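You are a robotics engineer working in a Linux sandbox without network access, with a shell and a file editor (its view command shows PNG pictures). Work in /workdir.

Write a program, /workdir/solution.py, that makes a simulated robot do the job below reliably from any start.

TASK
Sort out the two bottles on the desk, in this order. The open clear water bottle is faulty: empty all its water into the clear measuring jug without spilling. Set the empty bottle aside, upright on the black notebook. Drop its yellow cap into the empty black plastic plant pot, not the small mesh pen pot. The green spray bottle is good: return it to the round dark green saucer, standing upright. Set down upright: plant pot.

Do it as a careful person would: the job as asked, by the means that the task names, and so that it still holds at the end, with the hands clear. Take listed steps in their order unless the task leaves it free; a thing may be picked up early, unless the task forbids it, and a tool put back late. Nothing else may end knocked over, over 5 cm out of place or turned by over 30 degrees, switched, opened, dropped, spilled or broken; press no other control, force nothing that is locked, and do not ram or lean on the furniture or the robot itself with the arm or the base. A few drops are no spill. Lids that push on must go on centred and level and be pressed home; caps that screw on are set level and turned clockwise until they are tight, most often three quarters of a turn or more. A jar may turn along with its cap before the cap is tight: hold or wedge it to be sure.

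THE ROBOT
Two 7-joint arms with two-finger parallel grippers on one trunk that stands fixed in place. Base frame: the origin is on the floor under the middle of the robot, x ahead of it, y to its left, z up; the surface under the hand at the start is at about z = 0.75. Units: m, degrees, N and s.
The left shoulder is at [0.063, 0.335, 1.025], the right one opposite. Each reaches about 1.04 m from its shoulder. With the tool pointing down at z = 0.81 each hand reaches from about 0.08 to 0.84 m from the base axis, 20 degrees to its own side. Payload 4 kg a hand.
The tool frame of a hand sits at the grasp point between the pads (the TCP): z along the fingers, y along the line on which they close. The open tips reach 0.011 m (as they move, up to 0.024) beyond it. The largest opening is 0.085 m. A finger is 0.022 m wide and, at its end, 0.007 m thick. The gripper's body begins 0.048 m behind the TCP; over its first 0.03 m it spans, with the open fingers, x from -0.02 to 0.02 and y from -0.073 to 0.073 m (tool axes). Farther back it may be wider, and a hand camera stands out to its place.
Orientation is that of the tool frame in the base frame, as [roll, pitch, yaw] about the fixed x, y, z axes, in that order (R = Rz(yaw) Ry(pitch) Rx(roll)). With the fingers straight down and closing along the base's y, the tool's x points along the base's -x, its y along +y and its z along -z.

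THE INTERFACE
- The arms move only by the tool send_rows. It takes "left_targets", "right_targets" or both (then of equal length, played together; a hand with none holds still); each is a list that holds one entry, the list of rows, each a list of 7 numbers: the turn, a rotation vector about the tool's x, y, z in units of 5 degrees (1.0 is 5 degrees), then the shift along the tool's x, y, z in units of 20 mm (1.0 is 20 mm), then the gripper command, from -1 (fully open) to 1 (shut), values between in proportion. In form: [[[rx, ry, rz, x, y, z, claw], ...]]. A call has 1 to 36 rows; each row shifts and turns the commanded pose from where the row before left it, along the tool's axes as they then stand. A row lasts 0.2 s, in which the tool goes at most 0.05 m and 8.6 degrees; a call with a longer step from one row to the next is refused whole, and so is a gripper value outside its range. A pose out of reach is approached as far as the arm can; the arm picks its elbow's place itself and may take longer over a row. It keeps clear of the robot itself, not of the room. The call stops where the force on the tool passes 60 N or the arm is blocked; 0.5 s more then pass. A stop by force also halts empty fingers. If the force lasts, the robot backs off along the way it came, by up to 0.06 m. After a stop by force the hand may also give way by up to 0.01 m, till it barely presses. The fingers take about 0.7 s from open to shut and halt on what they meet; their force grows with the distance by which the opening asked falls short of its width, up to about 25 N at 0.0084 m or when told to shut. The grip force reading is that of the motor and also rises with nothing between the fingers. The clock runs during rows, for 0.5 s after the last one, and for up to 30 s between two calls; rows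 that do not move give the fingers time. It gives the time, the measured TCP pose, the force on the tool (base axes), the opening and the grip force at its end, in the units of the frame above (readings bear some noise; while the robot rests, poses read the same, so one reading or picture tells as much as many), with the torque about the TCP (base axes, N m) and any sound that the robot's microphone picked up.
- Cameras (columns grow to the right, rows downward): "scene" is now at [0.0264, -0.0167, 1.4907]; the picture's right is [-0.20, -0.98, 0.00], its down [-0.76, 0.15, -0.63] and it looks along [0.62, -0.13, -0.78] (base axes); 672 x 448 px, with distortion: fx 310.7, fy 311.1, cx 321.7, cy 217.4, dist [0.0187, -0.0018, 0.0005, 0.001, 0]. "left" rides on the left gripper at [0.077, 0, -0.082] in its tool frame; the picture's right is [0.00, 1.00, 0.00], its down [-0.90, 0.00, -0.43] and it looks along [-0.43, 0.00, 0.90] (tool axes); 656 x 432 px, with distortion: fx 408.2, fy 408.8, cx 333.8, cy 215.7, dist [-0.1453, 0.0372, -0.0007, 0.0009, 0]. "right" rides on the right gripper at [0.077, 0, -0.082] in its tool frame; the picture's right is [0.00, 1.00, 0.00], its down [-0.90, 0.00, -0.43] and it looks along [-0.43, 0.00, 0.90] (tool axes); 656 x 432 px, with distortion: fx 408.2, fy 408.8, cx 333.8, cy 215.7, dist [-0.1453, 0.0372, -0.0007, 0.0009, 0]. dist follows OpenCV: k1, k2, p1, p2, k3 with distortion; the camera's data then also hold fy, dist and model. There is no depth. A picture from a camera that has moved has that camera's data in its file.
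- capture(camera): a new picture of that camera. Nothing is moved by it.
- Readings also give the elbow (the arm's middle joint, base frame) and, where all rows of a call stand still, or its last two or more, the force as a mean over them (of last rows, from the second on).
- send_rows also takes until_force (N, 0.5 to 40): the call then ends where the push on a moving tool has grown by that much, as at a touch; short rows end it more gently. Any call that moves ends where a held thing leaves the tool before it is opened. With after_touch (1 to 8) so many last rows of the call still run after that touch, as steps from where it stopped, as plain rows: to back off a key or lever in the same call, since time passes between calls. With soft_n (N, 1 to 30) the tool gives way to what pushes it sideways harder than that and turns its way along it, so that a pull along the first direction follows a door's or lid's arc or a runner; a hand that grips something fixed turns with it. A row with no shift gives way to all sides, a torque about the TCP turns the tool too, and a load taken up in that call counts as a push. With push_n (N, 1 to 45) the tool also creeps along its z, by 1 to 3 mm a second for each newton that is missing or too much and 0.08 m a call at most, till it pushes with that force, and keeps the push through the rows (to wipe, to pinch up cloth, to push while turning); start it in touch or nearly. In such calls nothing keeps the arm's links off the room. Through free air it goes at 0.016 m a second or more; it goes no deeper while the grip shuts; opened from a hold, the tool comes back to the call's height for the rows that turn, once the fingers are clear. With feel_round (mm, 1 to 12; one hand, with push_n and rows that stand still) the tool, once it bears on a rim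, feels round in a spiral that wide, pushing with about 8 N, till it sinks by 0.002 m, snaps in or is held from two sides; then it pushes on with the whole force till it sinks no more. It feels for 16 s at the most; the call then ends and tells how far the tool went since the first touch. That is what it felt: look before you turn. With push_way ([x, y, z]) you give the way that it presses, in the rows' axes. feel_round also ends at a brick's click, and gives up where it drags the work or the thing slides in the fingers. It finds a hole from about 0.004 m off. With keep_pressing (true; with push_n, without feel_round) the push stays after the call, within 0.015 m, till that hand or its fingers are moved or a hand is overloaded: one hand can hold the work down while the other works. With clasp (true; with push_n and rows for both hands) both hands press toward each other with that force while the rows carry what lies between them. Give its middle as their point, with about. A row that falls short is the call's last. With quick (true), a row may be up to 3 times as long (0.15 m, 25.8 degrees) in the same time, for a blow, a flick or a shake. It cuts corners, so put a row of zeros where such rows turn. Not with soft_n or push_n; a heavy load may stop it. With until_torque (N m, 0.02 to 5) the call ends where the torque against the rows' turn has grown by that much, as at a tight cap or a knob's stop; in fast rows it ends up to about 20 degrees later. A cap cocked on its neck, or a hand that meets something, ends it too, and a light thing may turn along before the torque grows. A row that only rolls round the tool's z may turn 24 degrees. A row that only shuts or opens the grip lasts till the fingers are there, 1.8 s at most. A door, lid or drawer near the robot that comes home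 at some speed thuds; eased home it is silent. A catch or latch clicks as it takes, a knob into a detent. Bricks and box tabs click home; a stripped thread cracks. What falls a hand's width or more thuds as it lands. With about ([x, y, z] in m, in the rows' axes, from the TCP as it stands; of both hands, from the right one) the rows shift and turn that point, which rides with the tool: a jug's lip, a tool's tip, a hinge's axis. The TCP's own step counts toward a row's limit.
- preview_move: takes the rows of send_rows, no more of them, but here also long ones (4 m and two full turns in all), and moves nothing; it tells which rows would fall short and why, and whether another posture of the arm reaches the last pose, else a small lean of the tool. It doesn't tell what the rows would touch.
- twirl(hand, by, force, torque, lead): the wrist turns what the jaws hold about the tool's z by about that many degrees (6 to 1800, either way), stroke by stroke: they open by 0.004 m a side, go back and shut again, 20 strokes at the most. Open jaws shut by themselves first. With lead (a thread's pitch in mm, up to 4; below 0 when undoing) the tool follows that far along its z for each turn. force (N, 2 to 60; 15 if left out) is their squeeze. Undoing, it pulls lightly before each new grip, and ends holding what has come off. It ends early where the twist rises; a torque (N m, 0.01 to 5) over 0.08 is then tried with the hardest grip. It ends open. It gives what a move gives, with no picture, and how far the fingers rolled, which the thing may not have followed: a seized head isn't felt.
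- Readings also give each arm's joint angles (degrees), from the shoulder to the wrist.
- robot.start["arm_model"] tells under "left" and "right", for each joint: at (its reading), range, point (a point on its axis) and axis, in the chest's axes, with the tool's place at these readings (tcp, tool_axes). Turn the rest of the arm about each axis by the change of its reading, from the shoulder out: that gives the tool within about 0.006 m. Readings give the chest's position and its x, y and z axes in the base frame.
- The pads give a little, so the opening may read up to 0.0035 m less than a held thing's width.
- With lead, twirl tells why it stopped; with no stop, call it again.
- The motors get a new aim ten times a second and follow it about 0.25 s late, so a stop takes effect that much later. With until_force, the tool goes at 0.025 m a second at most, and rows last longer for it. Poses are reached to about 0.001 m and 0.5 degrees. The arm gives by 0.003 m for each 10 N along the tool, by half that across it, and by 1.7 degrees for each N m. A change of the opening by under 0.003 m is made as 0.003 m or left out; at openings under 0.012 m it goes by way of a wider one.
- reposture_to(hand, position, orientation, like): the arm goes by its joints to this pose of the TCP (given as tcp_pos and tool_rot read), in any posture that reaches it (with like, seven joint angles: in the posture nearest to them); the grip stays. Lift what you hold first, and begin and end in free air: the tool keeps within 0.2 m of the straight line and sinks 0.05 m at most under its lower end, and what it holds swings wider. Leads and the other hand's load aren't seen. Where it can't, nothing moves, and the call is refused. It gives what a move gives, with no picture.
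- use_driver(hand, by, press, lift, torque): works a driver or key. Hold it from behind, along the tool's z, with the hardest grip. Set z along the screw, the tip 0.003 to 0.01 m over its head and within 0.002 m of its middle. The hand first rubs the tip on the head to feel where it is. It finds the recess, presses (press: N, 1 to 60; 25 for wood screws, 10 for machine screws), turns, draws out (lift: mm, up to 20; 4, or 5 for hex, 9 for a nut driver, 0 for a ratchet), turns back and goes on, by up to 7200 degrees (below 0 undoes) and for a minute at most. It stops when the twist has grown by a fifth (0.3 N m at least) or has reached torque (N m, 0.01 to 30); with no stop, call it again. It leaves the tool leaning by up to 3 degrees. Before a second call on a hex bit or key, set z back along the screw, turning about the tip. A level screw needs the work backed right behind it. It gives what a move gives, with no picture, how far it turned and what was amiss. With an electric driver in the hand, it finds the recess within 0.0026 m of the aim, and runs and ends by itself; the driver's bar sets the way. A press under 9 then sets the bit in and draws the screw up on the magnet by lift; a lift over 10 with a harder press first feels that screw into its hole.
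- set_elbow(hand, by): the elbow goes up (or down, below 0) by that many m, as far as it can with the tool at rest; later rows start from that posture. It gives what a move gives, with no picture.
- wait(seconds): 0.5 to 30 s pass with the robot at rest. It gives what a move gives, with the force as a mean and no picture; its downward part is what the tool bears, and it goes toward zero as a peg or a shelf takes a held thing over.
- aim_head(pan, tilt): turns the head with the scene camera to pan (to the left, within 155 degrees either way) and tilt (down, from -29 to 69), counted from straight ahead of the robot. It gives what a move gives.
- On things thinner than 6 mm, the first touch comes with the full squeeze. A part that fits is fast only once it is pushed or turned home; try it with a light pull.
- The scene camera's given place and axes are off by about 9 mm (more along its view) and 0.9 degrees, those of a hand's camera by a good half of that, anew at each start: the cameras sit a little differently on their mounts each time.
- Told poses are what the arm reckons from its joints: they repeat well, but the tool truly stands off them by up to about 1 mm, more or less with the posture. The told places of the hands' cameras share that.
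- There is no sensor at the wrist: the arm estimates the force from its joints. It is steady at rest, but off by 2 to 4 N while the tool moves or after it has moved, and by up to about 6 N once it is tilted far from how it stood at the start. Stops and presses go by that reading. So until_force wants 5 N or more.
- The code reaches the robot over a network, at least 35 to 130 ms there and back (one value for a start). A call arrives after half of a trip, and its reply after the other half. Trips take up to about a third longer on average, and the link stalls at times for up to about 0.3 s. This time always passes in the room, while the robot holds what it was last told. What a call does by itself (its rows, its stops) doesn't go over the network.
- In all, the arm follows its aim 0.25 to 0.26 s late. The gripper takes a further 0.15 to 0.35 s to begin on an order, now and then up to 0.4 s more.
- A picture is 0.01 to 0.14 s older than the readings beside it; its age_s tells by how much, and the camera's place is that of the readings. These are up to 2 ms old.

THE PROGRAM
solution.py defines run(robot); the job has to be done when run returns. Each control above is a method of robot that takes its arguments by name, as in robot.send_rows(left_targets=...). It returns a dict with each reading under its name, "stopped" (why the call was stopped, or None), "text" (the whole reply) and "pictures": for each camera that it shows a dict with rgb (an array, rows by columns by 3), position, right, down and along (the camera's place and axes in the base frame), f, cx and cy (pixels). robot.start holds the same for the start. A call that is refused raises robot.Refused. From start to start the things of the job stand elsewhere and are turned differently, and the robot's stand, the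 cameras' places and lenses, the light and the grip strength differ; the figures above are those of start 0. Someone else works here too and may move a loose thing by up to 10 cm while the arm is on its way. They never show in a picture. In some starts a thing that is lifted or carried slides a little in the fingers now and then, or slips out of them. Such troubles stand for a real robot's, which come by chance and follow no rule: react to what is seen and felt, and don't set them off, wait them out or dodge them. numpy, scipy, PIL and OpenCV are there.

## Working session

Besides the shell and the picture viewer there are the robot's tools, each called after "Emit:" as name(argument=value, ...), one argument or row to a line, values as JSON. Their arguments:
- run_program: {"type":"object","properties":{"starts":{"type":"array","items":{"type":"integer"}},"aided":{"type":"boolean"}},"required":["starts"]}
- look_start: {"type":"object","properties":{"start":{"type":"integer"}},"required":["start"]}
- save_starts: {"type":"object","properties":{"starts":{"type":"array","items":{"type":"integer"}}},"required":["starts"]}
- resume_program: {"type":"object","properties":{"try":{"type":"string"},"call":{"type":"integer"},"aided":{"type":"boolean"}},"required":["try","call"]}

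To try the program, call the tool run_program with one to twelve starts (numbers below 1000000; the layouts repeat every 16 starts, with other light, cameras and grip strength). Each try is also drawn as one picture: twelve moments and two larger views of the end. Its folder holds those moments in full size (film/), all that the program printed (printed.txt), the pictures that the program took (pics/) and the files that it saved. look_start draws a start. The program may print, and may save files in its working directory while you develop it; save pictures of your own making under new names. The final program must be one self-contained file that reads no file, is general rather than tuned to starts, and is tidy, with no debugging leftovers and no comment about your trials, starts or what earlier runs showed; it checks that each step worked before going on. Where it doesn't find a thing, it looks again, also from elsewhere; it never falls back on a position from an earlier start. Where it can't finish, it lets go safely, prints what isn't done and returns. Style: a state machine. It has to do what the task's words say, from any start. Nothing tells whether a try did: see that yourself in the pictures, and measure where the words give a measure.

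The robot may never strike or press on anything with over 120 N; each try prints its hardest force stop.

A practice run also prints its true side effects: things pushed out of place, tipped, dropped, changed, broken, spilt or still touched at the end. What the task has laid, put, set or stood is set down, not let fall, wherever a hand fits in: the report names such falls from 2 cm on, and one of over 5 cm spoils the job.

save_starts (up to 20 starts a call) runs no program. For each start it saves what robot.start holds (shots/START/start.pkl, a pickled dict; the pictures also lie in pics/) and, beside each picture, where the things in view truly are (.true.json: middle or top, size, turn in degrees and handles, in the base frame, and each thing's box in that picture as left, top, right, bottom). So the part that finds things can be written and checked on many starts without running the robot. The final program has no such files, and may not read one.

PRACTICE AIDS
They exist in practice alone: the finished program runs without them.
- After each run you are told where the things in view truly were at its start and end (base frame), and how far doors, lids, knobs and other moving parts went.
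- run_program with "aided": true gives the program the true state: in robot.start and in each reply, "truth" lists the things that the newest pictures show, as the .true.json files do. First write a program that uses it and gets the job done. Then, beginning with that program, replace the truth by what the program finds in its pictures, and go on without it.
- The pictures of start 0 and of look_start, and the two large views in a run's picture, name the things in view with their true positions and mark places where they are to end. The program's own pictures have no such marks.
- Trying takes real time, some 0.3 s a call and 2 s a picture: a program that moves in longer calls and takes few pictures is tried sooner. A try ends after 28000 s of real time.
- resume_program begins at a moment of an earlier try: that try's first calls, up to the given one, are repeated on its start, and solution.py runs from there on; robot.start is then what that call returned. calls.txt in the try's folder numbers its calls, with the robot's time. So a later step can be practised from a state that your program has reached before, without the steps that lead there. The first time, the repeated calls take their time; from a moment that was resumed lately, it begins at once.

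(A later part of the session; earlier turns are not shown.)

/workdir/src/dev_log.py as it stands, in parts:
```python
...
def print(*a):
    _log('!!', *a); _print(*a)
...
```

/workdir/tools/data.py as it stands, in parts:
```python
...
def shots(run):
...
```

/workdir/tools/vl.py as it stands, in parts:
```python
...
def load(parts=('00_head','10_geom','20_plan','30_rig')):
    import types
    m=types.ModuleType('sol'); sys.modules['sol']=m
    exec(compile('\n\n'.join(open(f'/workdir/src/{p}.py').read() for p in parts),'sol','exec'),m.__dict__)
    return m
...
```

View /workdir/view/b.jpg

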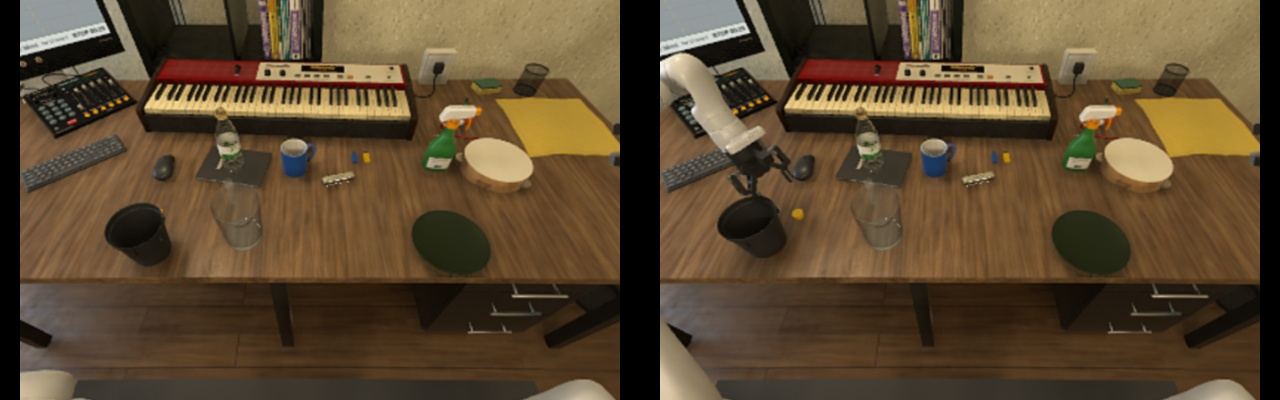

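```bash
cd /workdir && python3 tools/brief.py 015_start64 | cut -c1-200; grep -n "== state take_sprayer" -A26 runs/015_start64/log.txt | cut -c1-200 | head -34
```

```text
===== 015_start64 real 2746
   take_cap .8495] [-23  42 -13  85  11  55 -33] gap 0.0 17.6 F [1.9, 0.4, 1.0] stopped in row 6 (left hand): the held thing left the tool; the commanded pose is now the measured one
   take_cap !! take_cap: the left hand was stopped: stopped in row 6 (left hand): the held thing left the tool; the commanded pose is now the measured one
   drop_cap CHANGE lid [0.608, 0.495, 0.756] -> [0.551, 0.33, 0.976] tilt 180 yaw -38.0 inhand [ 2. -0.  0.] tilt 0
   stand_sprayer 55] [130 -56  82 100  72  79 123] gap 0.0 16.1 F [-0.9, -0.9, 1.4] stopped in row 9 (right hand): the held thing left the tool; the commanded pose is now the measured one
   stand_sprayer !! stand_sprayer: the right hand was stopped: stopped in row 9 (right hand): the held thing left the tool; the commanded pose is now the measured one
   survey find sprayer 3 0.35/0.75/0.55/0.41 [ 0.634 -0.249  0.779] yaw -17 FALLEN -107 err [-2.  0. -1.] dyaw 0
   take_sprayer find sprayer 1 0.47/0.58/0.48/0.45 [ 0.636 -0.244  0.775] yaw -16 FALLEN -106 err [ 1.  5. -1.] dyaw 1
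   take_sprayer find sprayer 1 0.34/0.53/0.55/0.47 [ 0.635 -0.251  0.788] yaw 162 FALLEN -107 err [17. -7.  4.] dyaw -179
   take_sprayer !! take_sprayer: the sprayer has moved
   survey find sprayer 3 0.31/0.78/0.62/0.50 [ 0.634 -0.253  0.781] yaw -18 FALLEN -108 err [-3. -3.  2.] dyaw 0
   take_sprayer find sprayer 1 0.48/0.59/0.44/0.43 [ 0.636 -0.247  0.777] yaw -17 FALLEN -107 err [-0.  2.  0.] dyaw 0
   take_sprayer find sprayer 1 0.35/0.54/0.52/0.46 [ 0.633 -0.25   0.786] yaw -18 FALLEN -106 err [-0. -0. -3.] dyaw 0
   stand_sprayer CHANGE plant mister [0.594, -0.354, 0.772] -> [0.456, -0.608, 0.842] tilt 88 yaw -14.0 inhand [-34.  -3.  79.] tilt 0
   survey find sprayer 3 0.23/0.65/0.53/0.51 [ 0.494 -0.509  0.771] yaw -17 FALLEN -107 err [-2. -5. -4.] dyaw -2
   survey !! survey: the sprayer does not stand on the saucer
   survey find sprayer 3 0.24/0.66/0.53/0.47 [ 0.485 -0.514  0.775] yaw -12 FALLEN -102 err [ -1. -14.  -9.] dyaw 2
   take_sprayer find sprayer 1 0.42/0.58/0.42/0.42 [ 0.49  -0.501  0.788] yaw -14 FALLEN -104 err [-1.  1.  0.] dyaw 0
   take_sprayer find sprayer 1 0.42/0.54/0.53/0.47 [ 0.486 -0.502  0.784] yaw -12 FALLEN -102 err [-0. -2.  2.] dyaw 2
   stand_sprayer CHANGE plant mister [0.453, -0.608, 0.782] -> [0.456, -0.602, 0.86] tilt 74 yaw -16.0 inhand [-23.  -2.  69.] tilt 0
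   stand_sprayer CHANGE plant mister [0.456, -0.602, 0.86] -> [0.456, -0.602, 0.86] tilt 75 yaw -16.0 inhand [-23.  -2.  69.] tilt 0
   survey find sprayer 3 0.22/0.65/0.52/0.49 [ 0.487 -0.507  0.772] yaw -15 FALLEN -105 err [-0. -6. -5.] dyaw 0
   survey !! survey: the sprayer does not stand on the saucer
   survey find sprayer 3 0.24/0.66/0.53/0.46 [ 0.48  -0.51   0.774] yaw -12 FALLEN -102 err [ -1. -11.  -8.] dyaw 2
   take_sprayer find sprayer 1 0.45/0.58/0.43/0.39 [ 0.48  -0.497  0.775] yaw -13 FALLEN -103 err [-3.  3. -5.] dyaw 1
   take_sprayer find sprayer 1 0.40/0.58/0.56/0.45 [ 0.486 -0.502  0.786] yaw -15 FALLEN -105 err [-1. -1.  3.] dyaw 0
   stand_sprayer CHANGE plant mister [0.448, -0.607, 0.782] -> [0.471, -0.609, 0.85] tilt 79 yaw 1.0 inhand [-32.  -2.  76.] tilt 0
   stand_sprayer CHANGE plant saucer [0.48, -0.55, 0.76] -> [0.481, -0.547, 0.76] tilt 0 yaw -95.0
   survey find sprayer 3 0.26/0.64/0.52/0.49 [ 0.471 -0.501  0.774] yaw 3 FALLEN -86 err [ -0. -14.  -8.] dyaw 3
   survey !! survey: the sprayer does not stand on the saucer
   survey find sprayer 3 0.24/0.64/0.51/0.43 [ 0.479 -0.514  0.769] yaw 3 FALLEN -86 err [  7. -26. -16.] dyaw 3
   take_sprayer find sprayer 1 0.42/0.58/0.42/0.43 [ 0.474 -0.485  0.783] yaw 1 FALLEN -88 err [-1.  2. -2.] dyaw 1
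   take_sprayer find sprayer 1 0.36/0.51/0.53/0.45 [ 0.474 -0.488  0.782] yaw -178 FALLEN -88 err [18. -0. -2.] dyaw -178
   take_sprayer !! take_sprayer: the sprayer has moved
   survey find sprayer 3 0.25/0.63/0.51/0.44 [ 0.472 -0.503  0.775] yaw 3 FALLEN -86 err [  1. -15.  -9.] dyaw 3
   take_sprayer find sprayer 1 0.41/0.57/0.42/0.42 [ 0.471 -0.486  0.781] yaw 2 FALLEN -87 err [-3.  1. -0.] dyaw 2
   take_sprayer find sprayer 1 0.36/0.52/0.53/0.46 [ 0.471 -0.493  0.774] yaw -175 FALLEN -85 err [ 21.  -4. -10.] dyaw -175
   take_sprayer !! take_sprayer: the sprayer has moved
   survey find sprayer 3 0.24/0.63/0.51/0.44 [ 0.473 -0.505  0.773] yaw 3 FALLEN -86 err [  2. -18. -11.] dyaw 3
   take_sprayer find sprayer 1 0.43/0.58/0.41/0.42 [ 0.474 -0.485  0.781] yaw 1 FALLEN -88 err [-1.  2. -3.] dyaw 1
   take_sprayer find sprayer 1 0.40/0.56/0.54/0.47 [ 0.481 -0.489  0.781] yaw -1 FALLEN -91 err [-0. -1. -7.] dyaw -1
   take_sprayer ] [-23  43  25  88 -32  68 -32] gap 0.0073 1.8 F [-3.5, -0.3, 1.0] stopped in row 5 (right hand): the held thing left the tool; the commanded pose is now the measured one
   take_sprayer !! take_sprayer: the right hand was stopped: stopped in row 5 (right hand): the held thing left the tool; the commanded pose is now the measured one
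   survey find sprayer 3 0.25/0.63/0.51/0.45 [ 0.478 -0.505  0.772] yaw 2 FALLEN -87 err [  2. -18. -11.] dyaw 3
   take_sprayer find sprayer 1 0.44/0.56/0.41/0.43 [ 0.476 -0.486  0.773] yaw 1 FALLEN -88 err [-3.  1. -5.] dyaw 2
   take_sprayer find sprayer 1 0.39/0.52/0.57/0.51 [ 0.48 -0.49  0.79] yaw -179 FALLEN -90 err [18. -3. 11.] dyaw -178
   take_sprayer !! take_sprayer: the sprayer has moved
   survey find sprayer 3 0.25/0.63/0.52/0.44 [ 0.477 -0.503  0.774] yaw 2 FALLEN -87 err [  1. -16. -10.] dyaw 3
   plan [(0, 0.062, 9, True), (0, 0.062, 9, True), ((0, 0.062, 9, True), 0), 150, 150] ease 0.20
   take_sprayer find sprayer 1 0.44/0.55/0.40/0.42 [ 0.48  -0.486  0.776] yaw 0 FALLEN -89 err [-2.  2. -4.] dyaw 1
   take_sprayer find sprayer 1 0.45/0.53/0.57/0.46 [ 0.483 -0.489  0.787] yaw 178 FALLEN -91 err [18. -2.  2.] dyaw 179
   take_sprayer !! take_sprayer: the sprayer has moved
   give_up !! Not done: stand the spray bottle on the saucer.
   low pot 91 note 87 sauc 80 mug 66 tamb 94 spra 22 bott 74 jug 70 cap 105 bott* 84 jug** 76 note* 88 cap** 98 pot** 87 spra* 34 sauc* 65
166:== state take_sprayer 965
167-  plan_stand [(0, 0, 70, False), (0, 0, 70, False), ((0, 0, 70, False), 0), 75, 75] ease 1.00
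168-  plan [(0, 0, 70, False), (0, 0, 70, False), ((0, 0, 70, False), 0), 75, 75] ease 1.00
169-# 94 reposture_to right  t 240.1 [0.4987, -0.3796, 1.0553] [108 -60  74  91  37  81 100] gap 0.0851 0.1 F [-1.9, -3.7, 3.6]  
170-# 95 reposture_to right  t 242.7 [0.5537, -0.2394, 1.0762] [138 -50  73  92  63  88 135] gap 0.0851 0.0 F [-0.2, -3.6, 1.1]  
171-# 96 capture right shot 27
172-  find sprayer 1 0.85 [ 0.651 -0.214  0.75 ] yaw 15 err [-1. -1.  1.] dyaw 0
173-# 97 send_rows right 6 t 245.1 [0.6321, -0.2192, 1.0143] [148 -58  84  85  71  83 139] gap 0.0851 0.1 F [-1.0, -4.7, 1.5]  
174-# 98 capture right shot 28
175-  find sprayer 1 0.82 [ 0.651 -0.213  0.75 ] yaw 16 err [-1.  0.  1.] dyaw 0
176-# 99 send_rows right 14 t 249.2 [0.6522, -0.2136, 0.9591] [149 -63  87  87  76  79 137] gap 0.0851 0.0 F [-1.5, -4.2, 2.9]  
177-# 100 send_rows right 1 t 250.8 [0.6522, -0.2135, 0.9591] [149 -63  87  87  76  79 137] gap 0.0241 21.8 F [-1.7, -4.0, 2.9]  
178-# 101 send_rows right 2 t 251.8 [0.6523, -0.2136, 0.9857] [150 -61  86  83  74  82 140] gap 0.0241 22.0 F [-1.0, -1.5, -3.4]  
179-== state stand_sprayer 1026
180-  plan_stand [75, 75] ease 1.00
181-# 102 send_rows right 27 t 254.2 [0.5854, -0.3384, 0.9855] [130 -56  82 100  72  79 123] gap 0.0 16.1 F [-0.9, -0.9, 1.4] stopped in row 9 (right hand): the held thing left the tool; the commanded
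182-!! stand_sprayer: the right hand was stopped: stopped in row 9 (right hand): the held thing left the tool; the commanded pose is now the measured one
183-== state recover 1033
184-# 103 send_rows left 1 t 255.0 [0.5109, 0.5588, 1.1318] [ 99 -70  84  57  11  98  76] gap 0.0851 0.1 F [-0.3, 3.3, 1.2]  
185-# 104 send_rows right 6 t 256.8 [0.5618, -0.3371, 1.0513] [128 -50  76  95  64  85 127] gap 0.0 16.1 F [-2.2, -2.1, 1.5]  
186-# 105 send_rows right 1 t 258.6 [0.5617, -0.3372, 1.0515] [128 -50  76  95  64  85 127] gap 0.0848 0.1 F [-2.2, -2.0, 1.6]  
187-== state survey 1043
188-# 106 reposture_to right  t 260.8 [0.5318, -0.429, 1.0558] [114 -60  80  76  38  92 101] gap 0.0848 0.1 F [-1.1, -2.2, 1.4]  
189-# 107 reposture_to right  t 263.0 [0.5111, -0.5591, 1.1315] [100 -70  83  57  12  98  75] gap 0.0848 0.1 F [-3.7, -3.7, 3.1]  
190-# 108 aim_head right  t 264.1 [0.5113, -0.5587, 1.1313] [100 -70  83  57  12  98  75] gap 0.0848 0.0 F [-3.7, -3.7, 3.2]  
191-  CHANGE plant mister [0.643, -0.216, 0.862] -> [0.594, -0.354, 0.772] tilt 95 yaw -18.0 
192-# 109 capture scene shot 29
--
203:== state take_sprayer 1074
204-  plan_stand [(0, 0.062, 28, True), (0, 0.062, 28, True), ((0, 0.062, 28, True), 30), 165, 165] ease 1.00
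205-  plan [(0, 0.062, 28, True), (0, 0.062, 28, True), ((0, 0.062, 28, True), 30), 165, 165] ease 1.00
206-# 112 reposture_to right  t 280.6 [0.4365, -0.4772, 1.3334] [ 77 -30  79  60  -3  96  24] gap 0.0848 0.1 F [-3.1, -3.1, 2.7]  
207-# 113 reposture_to right  t 284.0 [0.5077, -0.3392, 1.2816] [ 53   8  72  63 -17  92 -28] gap 0.0848 0.0 F [-1.7, -3.9, 1.4]  
208-# 114 reposture_to right  t 287.4 [0.5958, -0.3743, 1.0055] [ 32  48  71  66 -33  90 -79] gap 0.0848 0.0 F [-1.2, -1.2, 3.7]  
```

```bash
cd /workdir && for s in 55 56 57 59 60 61 62 63; do python3 tools/brief.py 015_start$s | cut -c1-200; done
```

```text
===== 015_start55 real 1044
   plan [(30, 25), (30, 25), ((30, 25), 0), (-30, 180), (-30, 180), -30, -30] ease 0.39
   low pot 98 note 96 sauc 107 mug 70 tamb 81 spra 71 bott 81 jug 65 cap 88 bott* 82 jug** 81 note* 82 cap** 109 pot** 100 spra* 80 sauc* 112
===== 015_start56 real 934 
   low pot 93 note 95 sauc 74 mug 68 tamb 90 spra 70 bott 71 jug 84 cap 105 bott* 85 jug** 85 note* 104 cap** 107 pot** 95 spra* 82 sauc* 106
===== 015_start57 real 1001
   low pot 98 note 88 sauc 91 mug 72 tamb 91 spra 72 bott 70 jug 75 cap 105 bott* 87 jug** 82 note* 96 cap** 106 pot** 98 spra* 73 sauc* 107
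===== 015_start59 real 1122
   stand_bottle find notebook 2 0.93 [0.843 0.313 0.75 ] yaw 96 err [ 4. 10.  0.]
   survey find tambourine 3 1.13 [ 0.845 -0.539  0.75 ] yaw -1 err [-10.   2.   0.]
   survey find tambourine 3 1.13 [ 0.845 -0.539  0.75 ] yaw -16 err [-10.   2.   0.]
   survey find mug 3 0.78 [0.853 0.075 0.75 ] yaw -12 err [  2. -11.   0.]
   low pot 98 note 86 sauc 108 mug 69 tamb 100 spra 67 bott 72 jug 72 cap 98 bott* 89 jug** 61 note* 93 cap** 107 pot** 91 spra* 75 sauc* 112
===== 015_start60 real 992 
   low pot 98 note 98 sauc 88 mug 66 tamb 87 spra 72 bott 70 jug 73 cap 87 bott* 85 jug** 64 note* 99 cap** 109 pot** 92 spra* 67 sauc* 108
===== 015_start61 real 985 
   pour find jug 2 0.57 [0.53  0.135 0.75 ] yaw 119 err [ 1. -2.  1.] dyaw -178
   low pot 98 note 97 sauc 108 mug 74 tamb 97 spra 76 bott 78 jug 76 cap 87 bott* 84 jug** 56 note* 100 cap** 108 pot** 92 spra* 81 sauc* 109
===== 015_start62 real 951 
   stand_sprayer CHANGE plant mister [0.814, -0.325, 0.862] -> [0.478, -0.577, 0.871] tilt 0 yaw 75.0 inhand [ 5.  1. 29.] tilt 0
   stand_sprayer as_held sprayer [(array([ 0.009,  0.002, -0.968]), 0.47612401339894284), (array([ 0.011,  0.025, -0.97 ]), 0.7340066733812937)] CHANGED
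   low pot 101 note 85 sauc 80 mug 66 tamb 76 spra 69 bott 70 jug 73 cap 99 bott* 89 jug** 79 note* 106 cap** 109 pot** 96 spra* 81 sauc* 101
===== 015_start63 real 1063
   pour as_held bottle [(array([-0.002, -0.002, -0.865]), 0.3115204440660413), (array([-0.006,  0.004,  4.17 ]), 0.5137736067668817)] CHANGED
   pour CHANGE water bottle [0.552, 0.183, 1.041] -> [0.552, 0.183, 1.049] tilt 2 yaw -105.0 inhand [ 3. -0. -9.] tilt 0
   stand_bottle CHANGE water bottle [0.552, 0.183, 1.049] -> [0.805, 0.229, 0.913] tilt 1 yaw -135.0 inhand [  3.  -0. -10.] tilt 0
   stand_sprayer CHANGE plant mister [0.823, -0.38, 0.862] -> [0.597, -0.294, 0.874] tilt 3 yaw -151.0 inhand [-6. -6. 33.] tilt 0
   stand_sprayer as_held sprayer [(array([ 0.003,  0.004, -0.129]), 0.2038334648851985), (array([-0.001,  0.033, -6.53 ]), 0.5808714432892166)] CHANGED
   low pot 99 note 90 sauc 107 mug 70 tamb 97 spra 66 bott 74 jug 62 cap 103 bott* 86 jug** 69 note* 99 cap** 109 pot** 98 spra* 81 sauc* 107
```

```bash
cd /workdir && grep -l "left the tool" runs/0*/printed.txt | while read f; do d=$(dirname $f); echo "== $d"; grep -n "left the tool" $d/log.txt | grep "^[0-9]*:#" | cut -c1-130; done; grep -H "mister.*inhand" runs/00[5-9]*/log.txt runs/01[05]*/log.txt | grep -v "inhand \[ *-\?[0-9]\. *-\?[0-9]\. *-\?[0-9]\.\]" | cut -c1-170
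```

```text
== runs/010_start48
102:# 59 send_rows left 8 t 151.1 [0.563, 0.4188, 0.9723] [  0  31  16  80  -8  71 -16] gap 0.0 27.5 F [0.9, 0.7, 1.4] stopped in 
179:# 98 send_rows right 22 t 235.7 [0.5501, -0.4092, 0.9986] [ 35  21  59 103 -28  48  24] gap 0.0 21.2 F [0.2, 2.3, 2.2] stopped
== runs/012_start9
294:# 149 send_rows right 32 t 377.7 [0.7915, -0.1799, 0.8507] [-12  64 -32  54  -3  50  97] gap 0.0 34.1 F [0.9, -0.3, 0.9] stopp
331:# 167 send_rows right 31 t 428.4 [0.8007, -0.1778, 0.8472] [ -6  60 -25  56   1  45  84] gap 0.0 23.9 F [1.3, -0.9, -1.4] stop
367:# 185 send_rows right 29 t 477.4 [0.8098, -0.1852, 0.8634] [ -9  62 -24  53 -12  48  93] gap 0.0 33.3 F [0.5, 0.7, -0.4] stopp
402:# 202 send_rows right 32 t 527.9 [0.8236, -0.2938, 0.9637] [-48  86 -75  77 -32  18 118] gap 0.0 33.4 F [1.5, 0.8, 0.6] stoppe
== runs/013_start9
29:# 15 send_rows right 29 t 345.7 [0.7851, -0.1709, 0.8554] [ -4  58 -15  58 -19  47 101] gap 0.0 34.6 F [1.1, -0.2, 0.1] stopped
64:# 32 send_rows right 26 t 397.5 [0.7859, -0.2163, 0.9005] [-24  65 -36  57 -23  52 105] gap 0.0 34.5 F [0.2, 0.2, 0.0] stopped 
100:# 49 send_rows right 26 t 445.6 [0.7914, -0.1533, 0.8275] [ -7  66 -47  57  45  49  55] gap 0.0 30.9 F [-1.0, 0.0, -0.1] stopp
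== runs/014_start13
31:# 17 send_rows right 26 t 306.8 [0.7361, -0.1849, 0.8352] [11 47  0 82 -7 24 57] gap 0.0 17.2 F [1.0, 0.0, -0.8] stopped in row
== runs/015_start64
103:# 62 send_rows left 13 t 165.0 [0.5708, 0.4703, 0.8495] [-23  42 -13  85  11  55 -33] gap 0.0 17.6 F [1.9, 0.4, 1.0] stopped i
181:# 102 send_rows right 27 t 254.2 [0.5854, -0.3384, 0.9855] [130 -56  82 100  72  79 123] gap 0.0 16.1 F [-0.9, -0.9, 1.4] stop
521:# 279 send_rows right 36 t 773.2 [0.4787, -0.5519, 0.8471] [-23  43  25  88 -32  68 -32] gap 0.0073 1.8 F [-3.5, -0.3, 1.0] st
runs/006_start3/log.txt:  CHANGE plant mister [0.764, -0.29, 0.862] -> [0.586, -0.23, 0.807] tilt 98 yaw 43.0 inhand [ 51. 149. 122.]
runs/006_start3/log.txt:  CHANGE plant mister [0.586, -0.23, 0.807] -> [0.579, -0.222, 0.801] tilt 93 yaw 45.0 inhand [ 53. 159. 128.]
runs/006_start3/log.txt:  CHANGE plant mister [0.579, -0.222, 0.801] -> [0.572, -0.227, 0.792] tilt 91 yaw 49.0 inhand [ 65. 162. 130.]
runs/006_start4/log.txt:  CHANGE plant mister [0.765, -0.254, 0.862] -> [0.516, -0.334, 0.932] tilt 0 yaw -170.0 inhand [10.  0.  4.]
runs/009_start32/log.txt:  CHANGE plant mister [0.643, -0.216, 0.862] -> [0.471, -0.543, 0.901] tilt 0 yaw -46.0 inhand [10. -2. -2.] tilt 0
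runs/009_start37/log.txt:  CHANGE plant mister [0.664, -0.346, 0.862] -> [0.49, -0.568, 0.903] tilt 0 yaw 15.0 inhand [-10.  -0.  -3.] tilt 0
runs/009_start39/log.txt:  CHANGE plant mister [0.792, -0.315, 0.862] -> [0.475, -0.366, 0.901] tilt 0 yaw -90.0 inhand [10.  0. -3.] tilt 0
runs/010_start51/log.txt:  CHANGE plant mister [0.764, -0.29, 0.862] -> [0.563, -0.442, 0.864] tilt 5 yaw 75.0 inhand [-16.   1.  36.] tilt 0
runs/015_start62/log.txt:  CHANGE plant mister [0.814, -0.325, 0.862] -> [0.478, -0.577, 0.871] tilt 0 yaw 75.0 inhand [ 5.  1. 29.] tilt 0
runs/015_start63/log.txt:  CHANGE plant mister [0.823, -0.38, 0.862] -> [0.597, -0.294, 0.874] tilt 3 yaw -151.0 inhand [-6. -6. 33.] tilt 0
runs/015_start64/log.txt:  CHANGE plant mister [0.594, -0.354, 0.772] -> [0.456, -0.608, 0.842] tilt 88 yaw -14.0 inhand [-34.  -3.  79.] tilt 0
runs/015_start64/log.txt:  CHANGE plant mister [0.453, -0.608, 0.782] -> [0.456, -0.602, 0.86] tilt 74 yaw -16.0 inhand [-23.  -2.  69.] tilt 0
runs/015_start64/log.txt:  CHANGE plant mister [0.456, -0.602, 0.86] -> [0.456, -0.602, 0.86] tilt 75 yaw -16.0 inhand [-23.  -2.  69.] tilt 0
runs/015_start64/log.txt:  CHANGE plant mister [0.448, -0.607, 0.782] -> [0.471, -0.609, 0.85] tilt 79 yaw 1.0 inhand [-32.  -2.  76.] tilt 0
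```

```bash
cd /workdir && grep -n "stand_sprayer\|take_sprayer" runs/015_start64/log.txt | head; sed -n 225,275p runs/015_start64/log.txt | cut -c1-190; python3 - <<'E'
import pickle
D=pickle.load(open('/workdir/runs/015_start64/shots.pkl','rb'))
print([(i,s['camera'],s['state']) for i,s in enumerate(D['shots'])][27:50])
E
```

```text
166:== state take_sprayer 965
179:== state stand_sprayer 1026
182:!! stand_sprayer: the right hand was stopped: stopped in row 9 (right hand): the held thing left the tool; the commanded pose is now the measured one
203:== state take_sprayer 1074
214:!! take_sprayer: the sprayer has moved
235:== state take_sprayer 1186
250:== state stand_sprayer 1284
303:== state take_sprayer 1497
317:== state stand_sprayer 1597
371:== state take_sprayer 1774
# 126 capture left shot 35
# 127 capture right shot 36
  find pot 3 1.03 [0.553 0.331 0.75 ] yaw 1 err [-1. -0.  0.]
  find notebook 3 0.99 [0.763 0.279 0.75 ] yaw 169 err [ 3. -1.  0.]
  find saucer 3 1.03 [ 0.478 -0.547  0.75 ] yaw -2 err [-2.  3. -1.]
  find mug 3 0.80 [0.751 0.084 0.75 ] yaw -32 err [ 1. -3.  0.]
  find tambourine 3 0.98 [ 0.749 -0.537  0.75 ] yaw 17 err [-6.  4.  0.]
  find sprayer 3 0.31/0.78/0.62/0.50 [ 0.634 -0.253  0.781] yaw -18 FALLEN -108 err [-3. -3.  2.] dyaw 0
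  find bottle 3 0.88 [0.755 0.286 0.763] yaw -24 err [-2. -1.  0.]
  find jug 3 0.80 [0.536 0.131 0.75 ] yaw -132 err [-1. -1.  1.] dyaw 1
== state take_sprayer 1186
  plan_stand [(0, 0.062, 28, True), (0, 0.062, 28, True), ((0, 0.062, 28, True), 30), 165, 165] ease 1.00
  plan [(0, 0.062, 28, True), (0, 0.062, 28, True), ((0, 0.062, 28, True), 30), 165, 165] ease 1.00
# 128 reposture_to right  t 325.5 [0.4319, -0.4778, 1.3333] [ 78 -32  76  60   0  96  22] gap 0.0848 0.1 F [-1.7, -2.1, 2.0]  
# 129 reposture_to right  t 328.9 [0.5018, -0.34, 1.2835] [ 53   8  72  63 -16  93 -29] gap 0.0848 0.1 F [-1.2, -2.2, 1.7]  
# 130 reposture_to right  t 332.2 [0.5935, -0.3775, 1.0109] [ 32  48  71  66 -33  91 -80] gap 0.0848 0.0 F [-0.1, -2.9, 2.1]  
# 131 capture right shot 37
  find sprayer 1 0.48/0.59/0.44/0.43 [ 0.636 -0.247  0.777] yaw -17 FALLEN -107 err [-0.  2.  0.] dyaw 0
# 132 send_rows right 9 t 336.2 [0.6067, -0.3429, 0.8481] [ 10  51  47  89 -66  76 -48] gap 0.0848 0.0 F [-2.3, -1.9, 3.1]  
# 133 capture right shot 38
  find sprayer 1 0.35/0.54/0.52/0.46 [ 0.633 -0.25   0.786] yaw -18 FALLEN -106 err [-0. -0. -3.] dyaw 0
# 134 send_rows right 18 t 342.0 [0.615, -0.3103, 0.7815] [ 11  57  43  90 -72  70 -45] gap 0.0848 0.1 F [-3.0, -1.5, 2.3]  
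# 135 send_rows right 1 t 343.7 [0.6152, -0.3104, 0.782] [ 11  57  44  90 -71  70 -46] gap 0.0801 21.9 F [-2.4, -1.4, 4.7]  
# 136 send_rows right 36 t 351.6 [0.6202, -0.3019, 0.9946] [ 61  65  80  76 -11  68 -76] gap 0.0801 21.9 F [-2.3, -5.9, -4.4]  
# 137 send_rows right 4 t 353.0 [0.6194, -0.2991, 0.998] [ 65  75  84  77  -6  67 -83] gap 0.0801 22.2 F [-1.1, -3.6, -4.3]  
== state stand_sprayer 1284
  plan_stand [165, 165] ease 1.00
# 138 send_rows right 26 t 358.9 [0.4797, -0.5442, 0.8532] [ 47  88  78  97 -16  53 -90] gap 0.0801 22.2 F [-2.1, -4.2, -2.3]  
# 139 reposture_to left  t 361.7 [0.4106, 0.3025, 1.5186] [ 76 -33  46  60  -5  77  74] gap 0.0851 0.1 F [-1.0, 4.5, 0.2]  
# 140 reposture_to left  t 364.3 [0.4078, -0.1355, 1.4126] [ 57   4  14  63 -23  57  72] gap 0.0851 0.0 F [-0.9, 3.0, 3.5]  
# 141 reposture_to left  t 366.8 [0.4788, -0.3224, 1.1263] [ 29  42 -29  65 -38  37  69] gap 0.0851 0.1 F [-1.4, 2.2, 0.9]  
  CHANGE plant mister [0.594, -0.354, 0.772] -> [0.456, -0.608, 0.842] tilt 88 yaw -14.0 inhand [-34.  -3.  79.] tilt 0
# 142 capture left shot 39
# 143 reposture_to left  t 369.5 [0.4078, -0.1365, 1.4124] [ 49   4   6  62 -21  57  71] gap 0.0851 0.1 F [-1.6, 2.5, 0.2]  
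# 144 reposture_to left  t 372.5 [0.4108, 0.3021, 1.5189] [ 56 -21  59  60 -36  84  91] gap 0.0851 0.0 F [-2.4, 3.7, 2.3]  
# 145 reposture_to left  t 375.8 [0.5114, 0.5594, 1.1314] [ 99 -70  82  57  12  98  75] gap 0.0851 0.1 F [-2.0, 3.5, 1.8]  
# 146 capture right shot 40
# 147 capture scene shot 41
  as_held sprayer [(array([-0.009,  0.003,  0.296]), 0.2291951856792776), (array([-0.016, -0.   ,  1.151]), 0.3128698484125938)] 
  find saucer 2 0.77 [ 0.476 -0.549  0.75 ] yaw -31 err [-4.  1. -1.]
# 148 send_rows right 1 t 378.6 [0.4773, -0.546, 0.8531] [ 47  87  78  98 -16  53 -90] gap 0.0801 21.6 F [-1.4, -1.4, -1.9]  
# 149 send_rows right 34 t 386.0 [0.4773, -0.5454, 0.8029] [ 46  92  74  95 -18  53 -94] gap 0.0801 21.0 F [-1.1, -1.8, -1.5]  
# 150 send_rows right 1 t 387.2 [0.4774, -0.5451, 0.8034] [ 46  92  74  95 -18  53 -94] gap 0.0851 0.0 F [-1.9, -1.0, 2.2]  
# 151 send_rows right 18 t 391.5 [0.4975, -0.4682, 0.9995] [ 53  75  87  89  -6  71 -86] gap 0.0851 0.1 F [-1.4, -4.7, 2.0]  
== state survey 1405
# 152 reposture_to right  t 394.8 [0.4882, -0.4332, 1.1132] [ 60  26  81  89   2  71 -37] gap 0.0851 0.0 F [-0.7, -0.9, 1.6]  
# 153 reposture_to right  t 398.1 [0.4534, -0.4681, 1.1684] [ 68 -20  79  90   5  72  15] gap 0.0851 0.1 F [-1.8, -1.3, 1.9]  
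# 154 reposture_to right  t 401.4 [0.4375, -0.5204, 1.1321] [ 76 -68  74  90  12  73  64] gap 0.0851 0.1 F [-2.6, -3.5, 3.1]  
# 155 aim_head right  t 402.6 [0.4375, -0.5204, 1.1322] [ 76 -68  74  90  12  73  64] gap 0.0851 0.0 F [-2.5, -3.5, 3.1]  
  CHANGE plant mister [0.456, -0.608, 0.842] -> [0.453, -0.608, 0.782] tilt 89 yaw -15.0 
# 156 capture scene shot 42
[(27, 'right', 'take_sprayer'), (28, 'right', 'take_sprayer'), (29, 'scene', 'survey'), (30, 'left', 'survey'), (31, 'right', 'survey'), (32, 'right', 'take_sprayer'), (33, 'right', 'take_sprayer'), (34, 'scene', 'survey'), (35, 'left', 'survey'), (36, 'right', 'survey'), (37, 'right', 'take_sprayer'), (38, 'right', 'take_sprayer'), (39, 'left', 'stand_sprayer'), (40, 'right', 'stand_sprayer'), (41, 'scene', 'stand_sprayer'), (42, 'scene', 'survey'), (43, 'left', 'survey'), (44, 'right', 'survey'), (45, 'scene', 'survey'), (46, 'left', 'survey'), (47, 'right', 'survey'), (48, 'right', 'take_sprayer'), (49, 'right', 'take_sprayer')]
```

```bash
cd /workdir && python3 tools/data.py 015_start64:29,38,39,40+015_start63:28,29 2 760; sed -n 170,200p runs/010_start48/log.txt | cut -c1-190; grep -n "mister" runs/010_start48/log.txt
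```

```text
  find sprayer 1 0.75 [ 0.651 -0.215  0.75 ] yaw 15 err [-1. -1.  1.] dyaw 0
# 93 send_rows right 5 t 225.7 [0.632, -0.2205, 1.0154] [ 38  30  46  84 -32  58  29] gap 0.0851 0.1 F [-0.2, 0.9, 0.9]  
# 94 capture right shot 28
  find sprayer 1 0.74 [ 0.651 -0.214  0.75 ] yaw 14 err [-1. -1.  1.] dyaw -1
# 95 send_rows right 14 t 229.5 [0.6522, -0.2132, 0.9585] [ 36  35  44  86 -37  51  32] gap 0.0851 0.0 F [0.8, 1.3, 2.7]  
# 96 send_rows right 1 t 231.3 [0.6522, -0.2137, 0.9584] [ 37  35  44  86 -36  51  32] gap 0.0239 36.9 F [-0.8, 2.2, 2.1]  
# 97 send_rows right 3 t 232.6 [0.6527, -0.2141, 0.9978] [ 37  33  45  82 -34  57  29] gap 0.0239 36.6 F [0.1, 0.1, -2.6]  
== state stand_sprayer 672
  plan_stand [-120, -120] ease 1.00
# 98 send_rows right 22 t 235.7 [0.5501, -0.4092, 0.9986] [ 35  21  59 103 -28  48  24] gap 0.0 21.2 F [0.2, 2.3, 2.2] stopped in row 13 (right hand): the held thing left the tool; the comma
!! stand_sprayer: the right hand was stopped: stopped in row 13 (right hand): the held thing left the tool; the commanded pose is now the measured one
== state recover 678
# 99 send_rows left 1 t 236.4 [0.5111, 0.5588, 1.1318] [100 -72  78  57  16  98  72] gap 0.0851 0.0 F [1.5, -0.6, 0.4]  
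# 100 send_rows right 6 t 238.2 [0.5263, -0.4048, 1.0642] [ 43  13  64  99 -17  56  14] gap 0.0 20.5 F [-1.3, 1.3, -1.5]  
# 101 send_rows right 1 t 240.0 [0.5264, -0.4044, 1.0643] [ 43  13  64  99 -17  56  14] gap 0.0847 0.1 F [-1.1, 1.0, -1.6]  
== state survey 684
# 102 reposture_to right  t 242.2 [0.4867, -0.407, 1.201] [ 62 -17  73  92  -9  65  40] gap 0.0847 0.0 F [-1.4, 2.7, -0.1]  
# 103 reposture_to right  t 244.4 [0.4758, -0.4662, 1.1816] [ 82 -48  82  85   1  74  65] gap 0.0847 0.1 F [-2.5, 3.3, 1.1]  
# 104 aim_head right  t 245.5 [0.4756, -0.4662, 1.1817] [ 81 -48  82  85   1  74  65] gap 0.0847 0.1 F [-2.3, 3.4, 1.0]  
  CHANGE plant mister [0.643, -0.216, 0.862] -> [0.565, -0.358, 0.862] tilt 0 yaw -6.0 
# 105 capture scene shot 29
# 106 capture left shot 30
# 107 capture right shot 31
  find pot 3 0.99 [0.553 0.331 0.75 ] yaw -8 err [-1.  0.  0.]
  find notebook 3 0.97 [0.763 0.279 0.75 ] yaw -10 err [ 3. -1.  0.]
  find saucer 3 1.05 [ 0.478 -0.547  0.75 ] yaw 7 err [-2.  3. -1.]
  find mug 3 0.84 [0.748 0.085 0.75 ] yaw -1 err [-2. -1.  0.]
  find tambourine 3 0.91 [ 0.748 -0.539  0.75 ] yaw -20
  find sprayer 3 0.73 [ 0.572 -0.359  0.75 ] yaw -6 err [-2. -0.  1.] dyaw 0
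  find bottle 3 0.87 [0.761 0.282 0.763] yaw -30 err [-3.  0.  0.]
  find jug 3 0.77 [0.535 0.135 0.75 ] yaw -132 err [-2.  3.  1.] dyaw 1
189:  CHANGE plant mister [0.643, -0.216, 0.862] -> [0.565, -0.358, 0.862] tilt 0 yaw -6.0 
220:  CHANGE plant mister [0.565, -0.358, 0.862] -> [0.467, -0.544, 0.904] tilt 0 yaw -16.0 inhand [ 2. -0. -0.] tilt 0
237:  CHANGE plant mister [0.468, -0.544, 0.904] -> [0.468, -0.543, 0.867] tilt 0 yaw -16.0 
```

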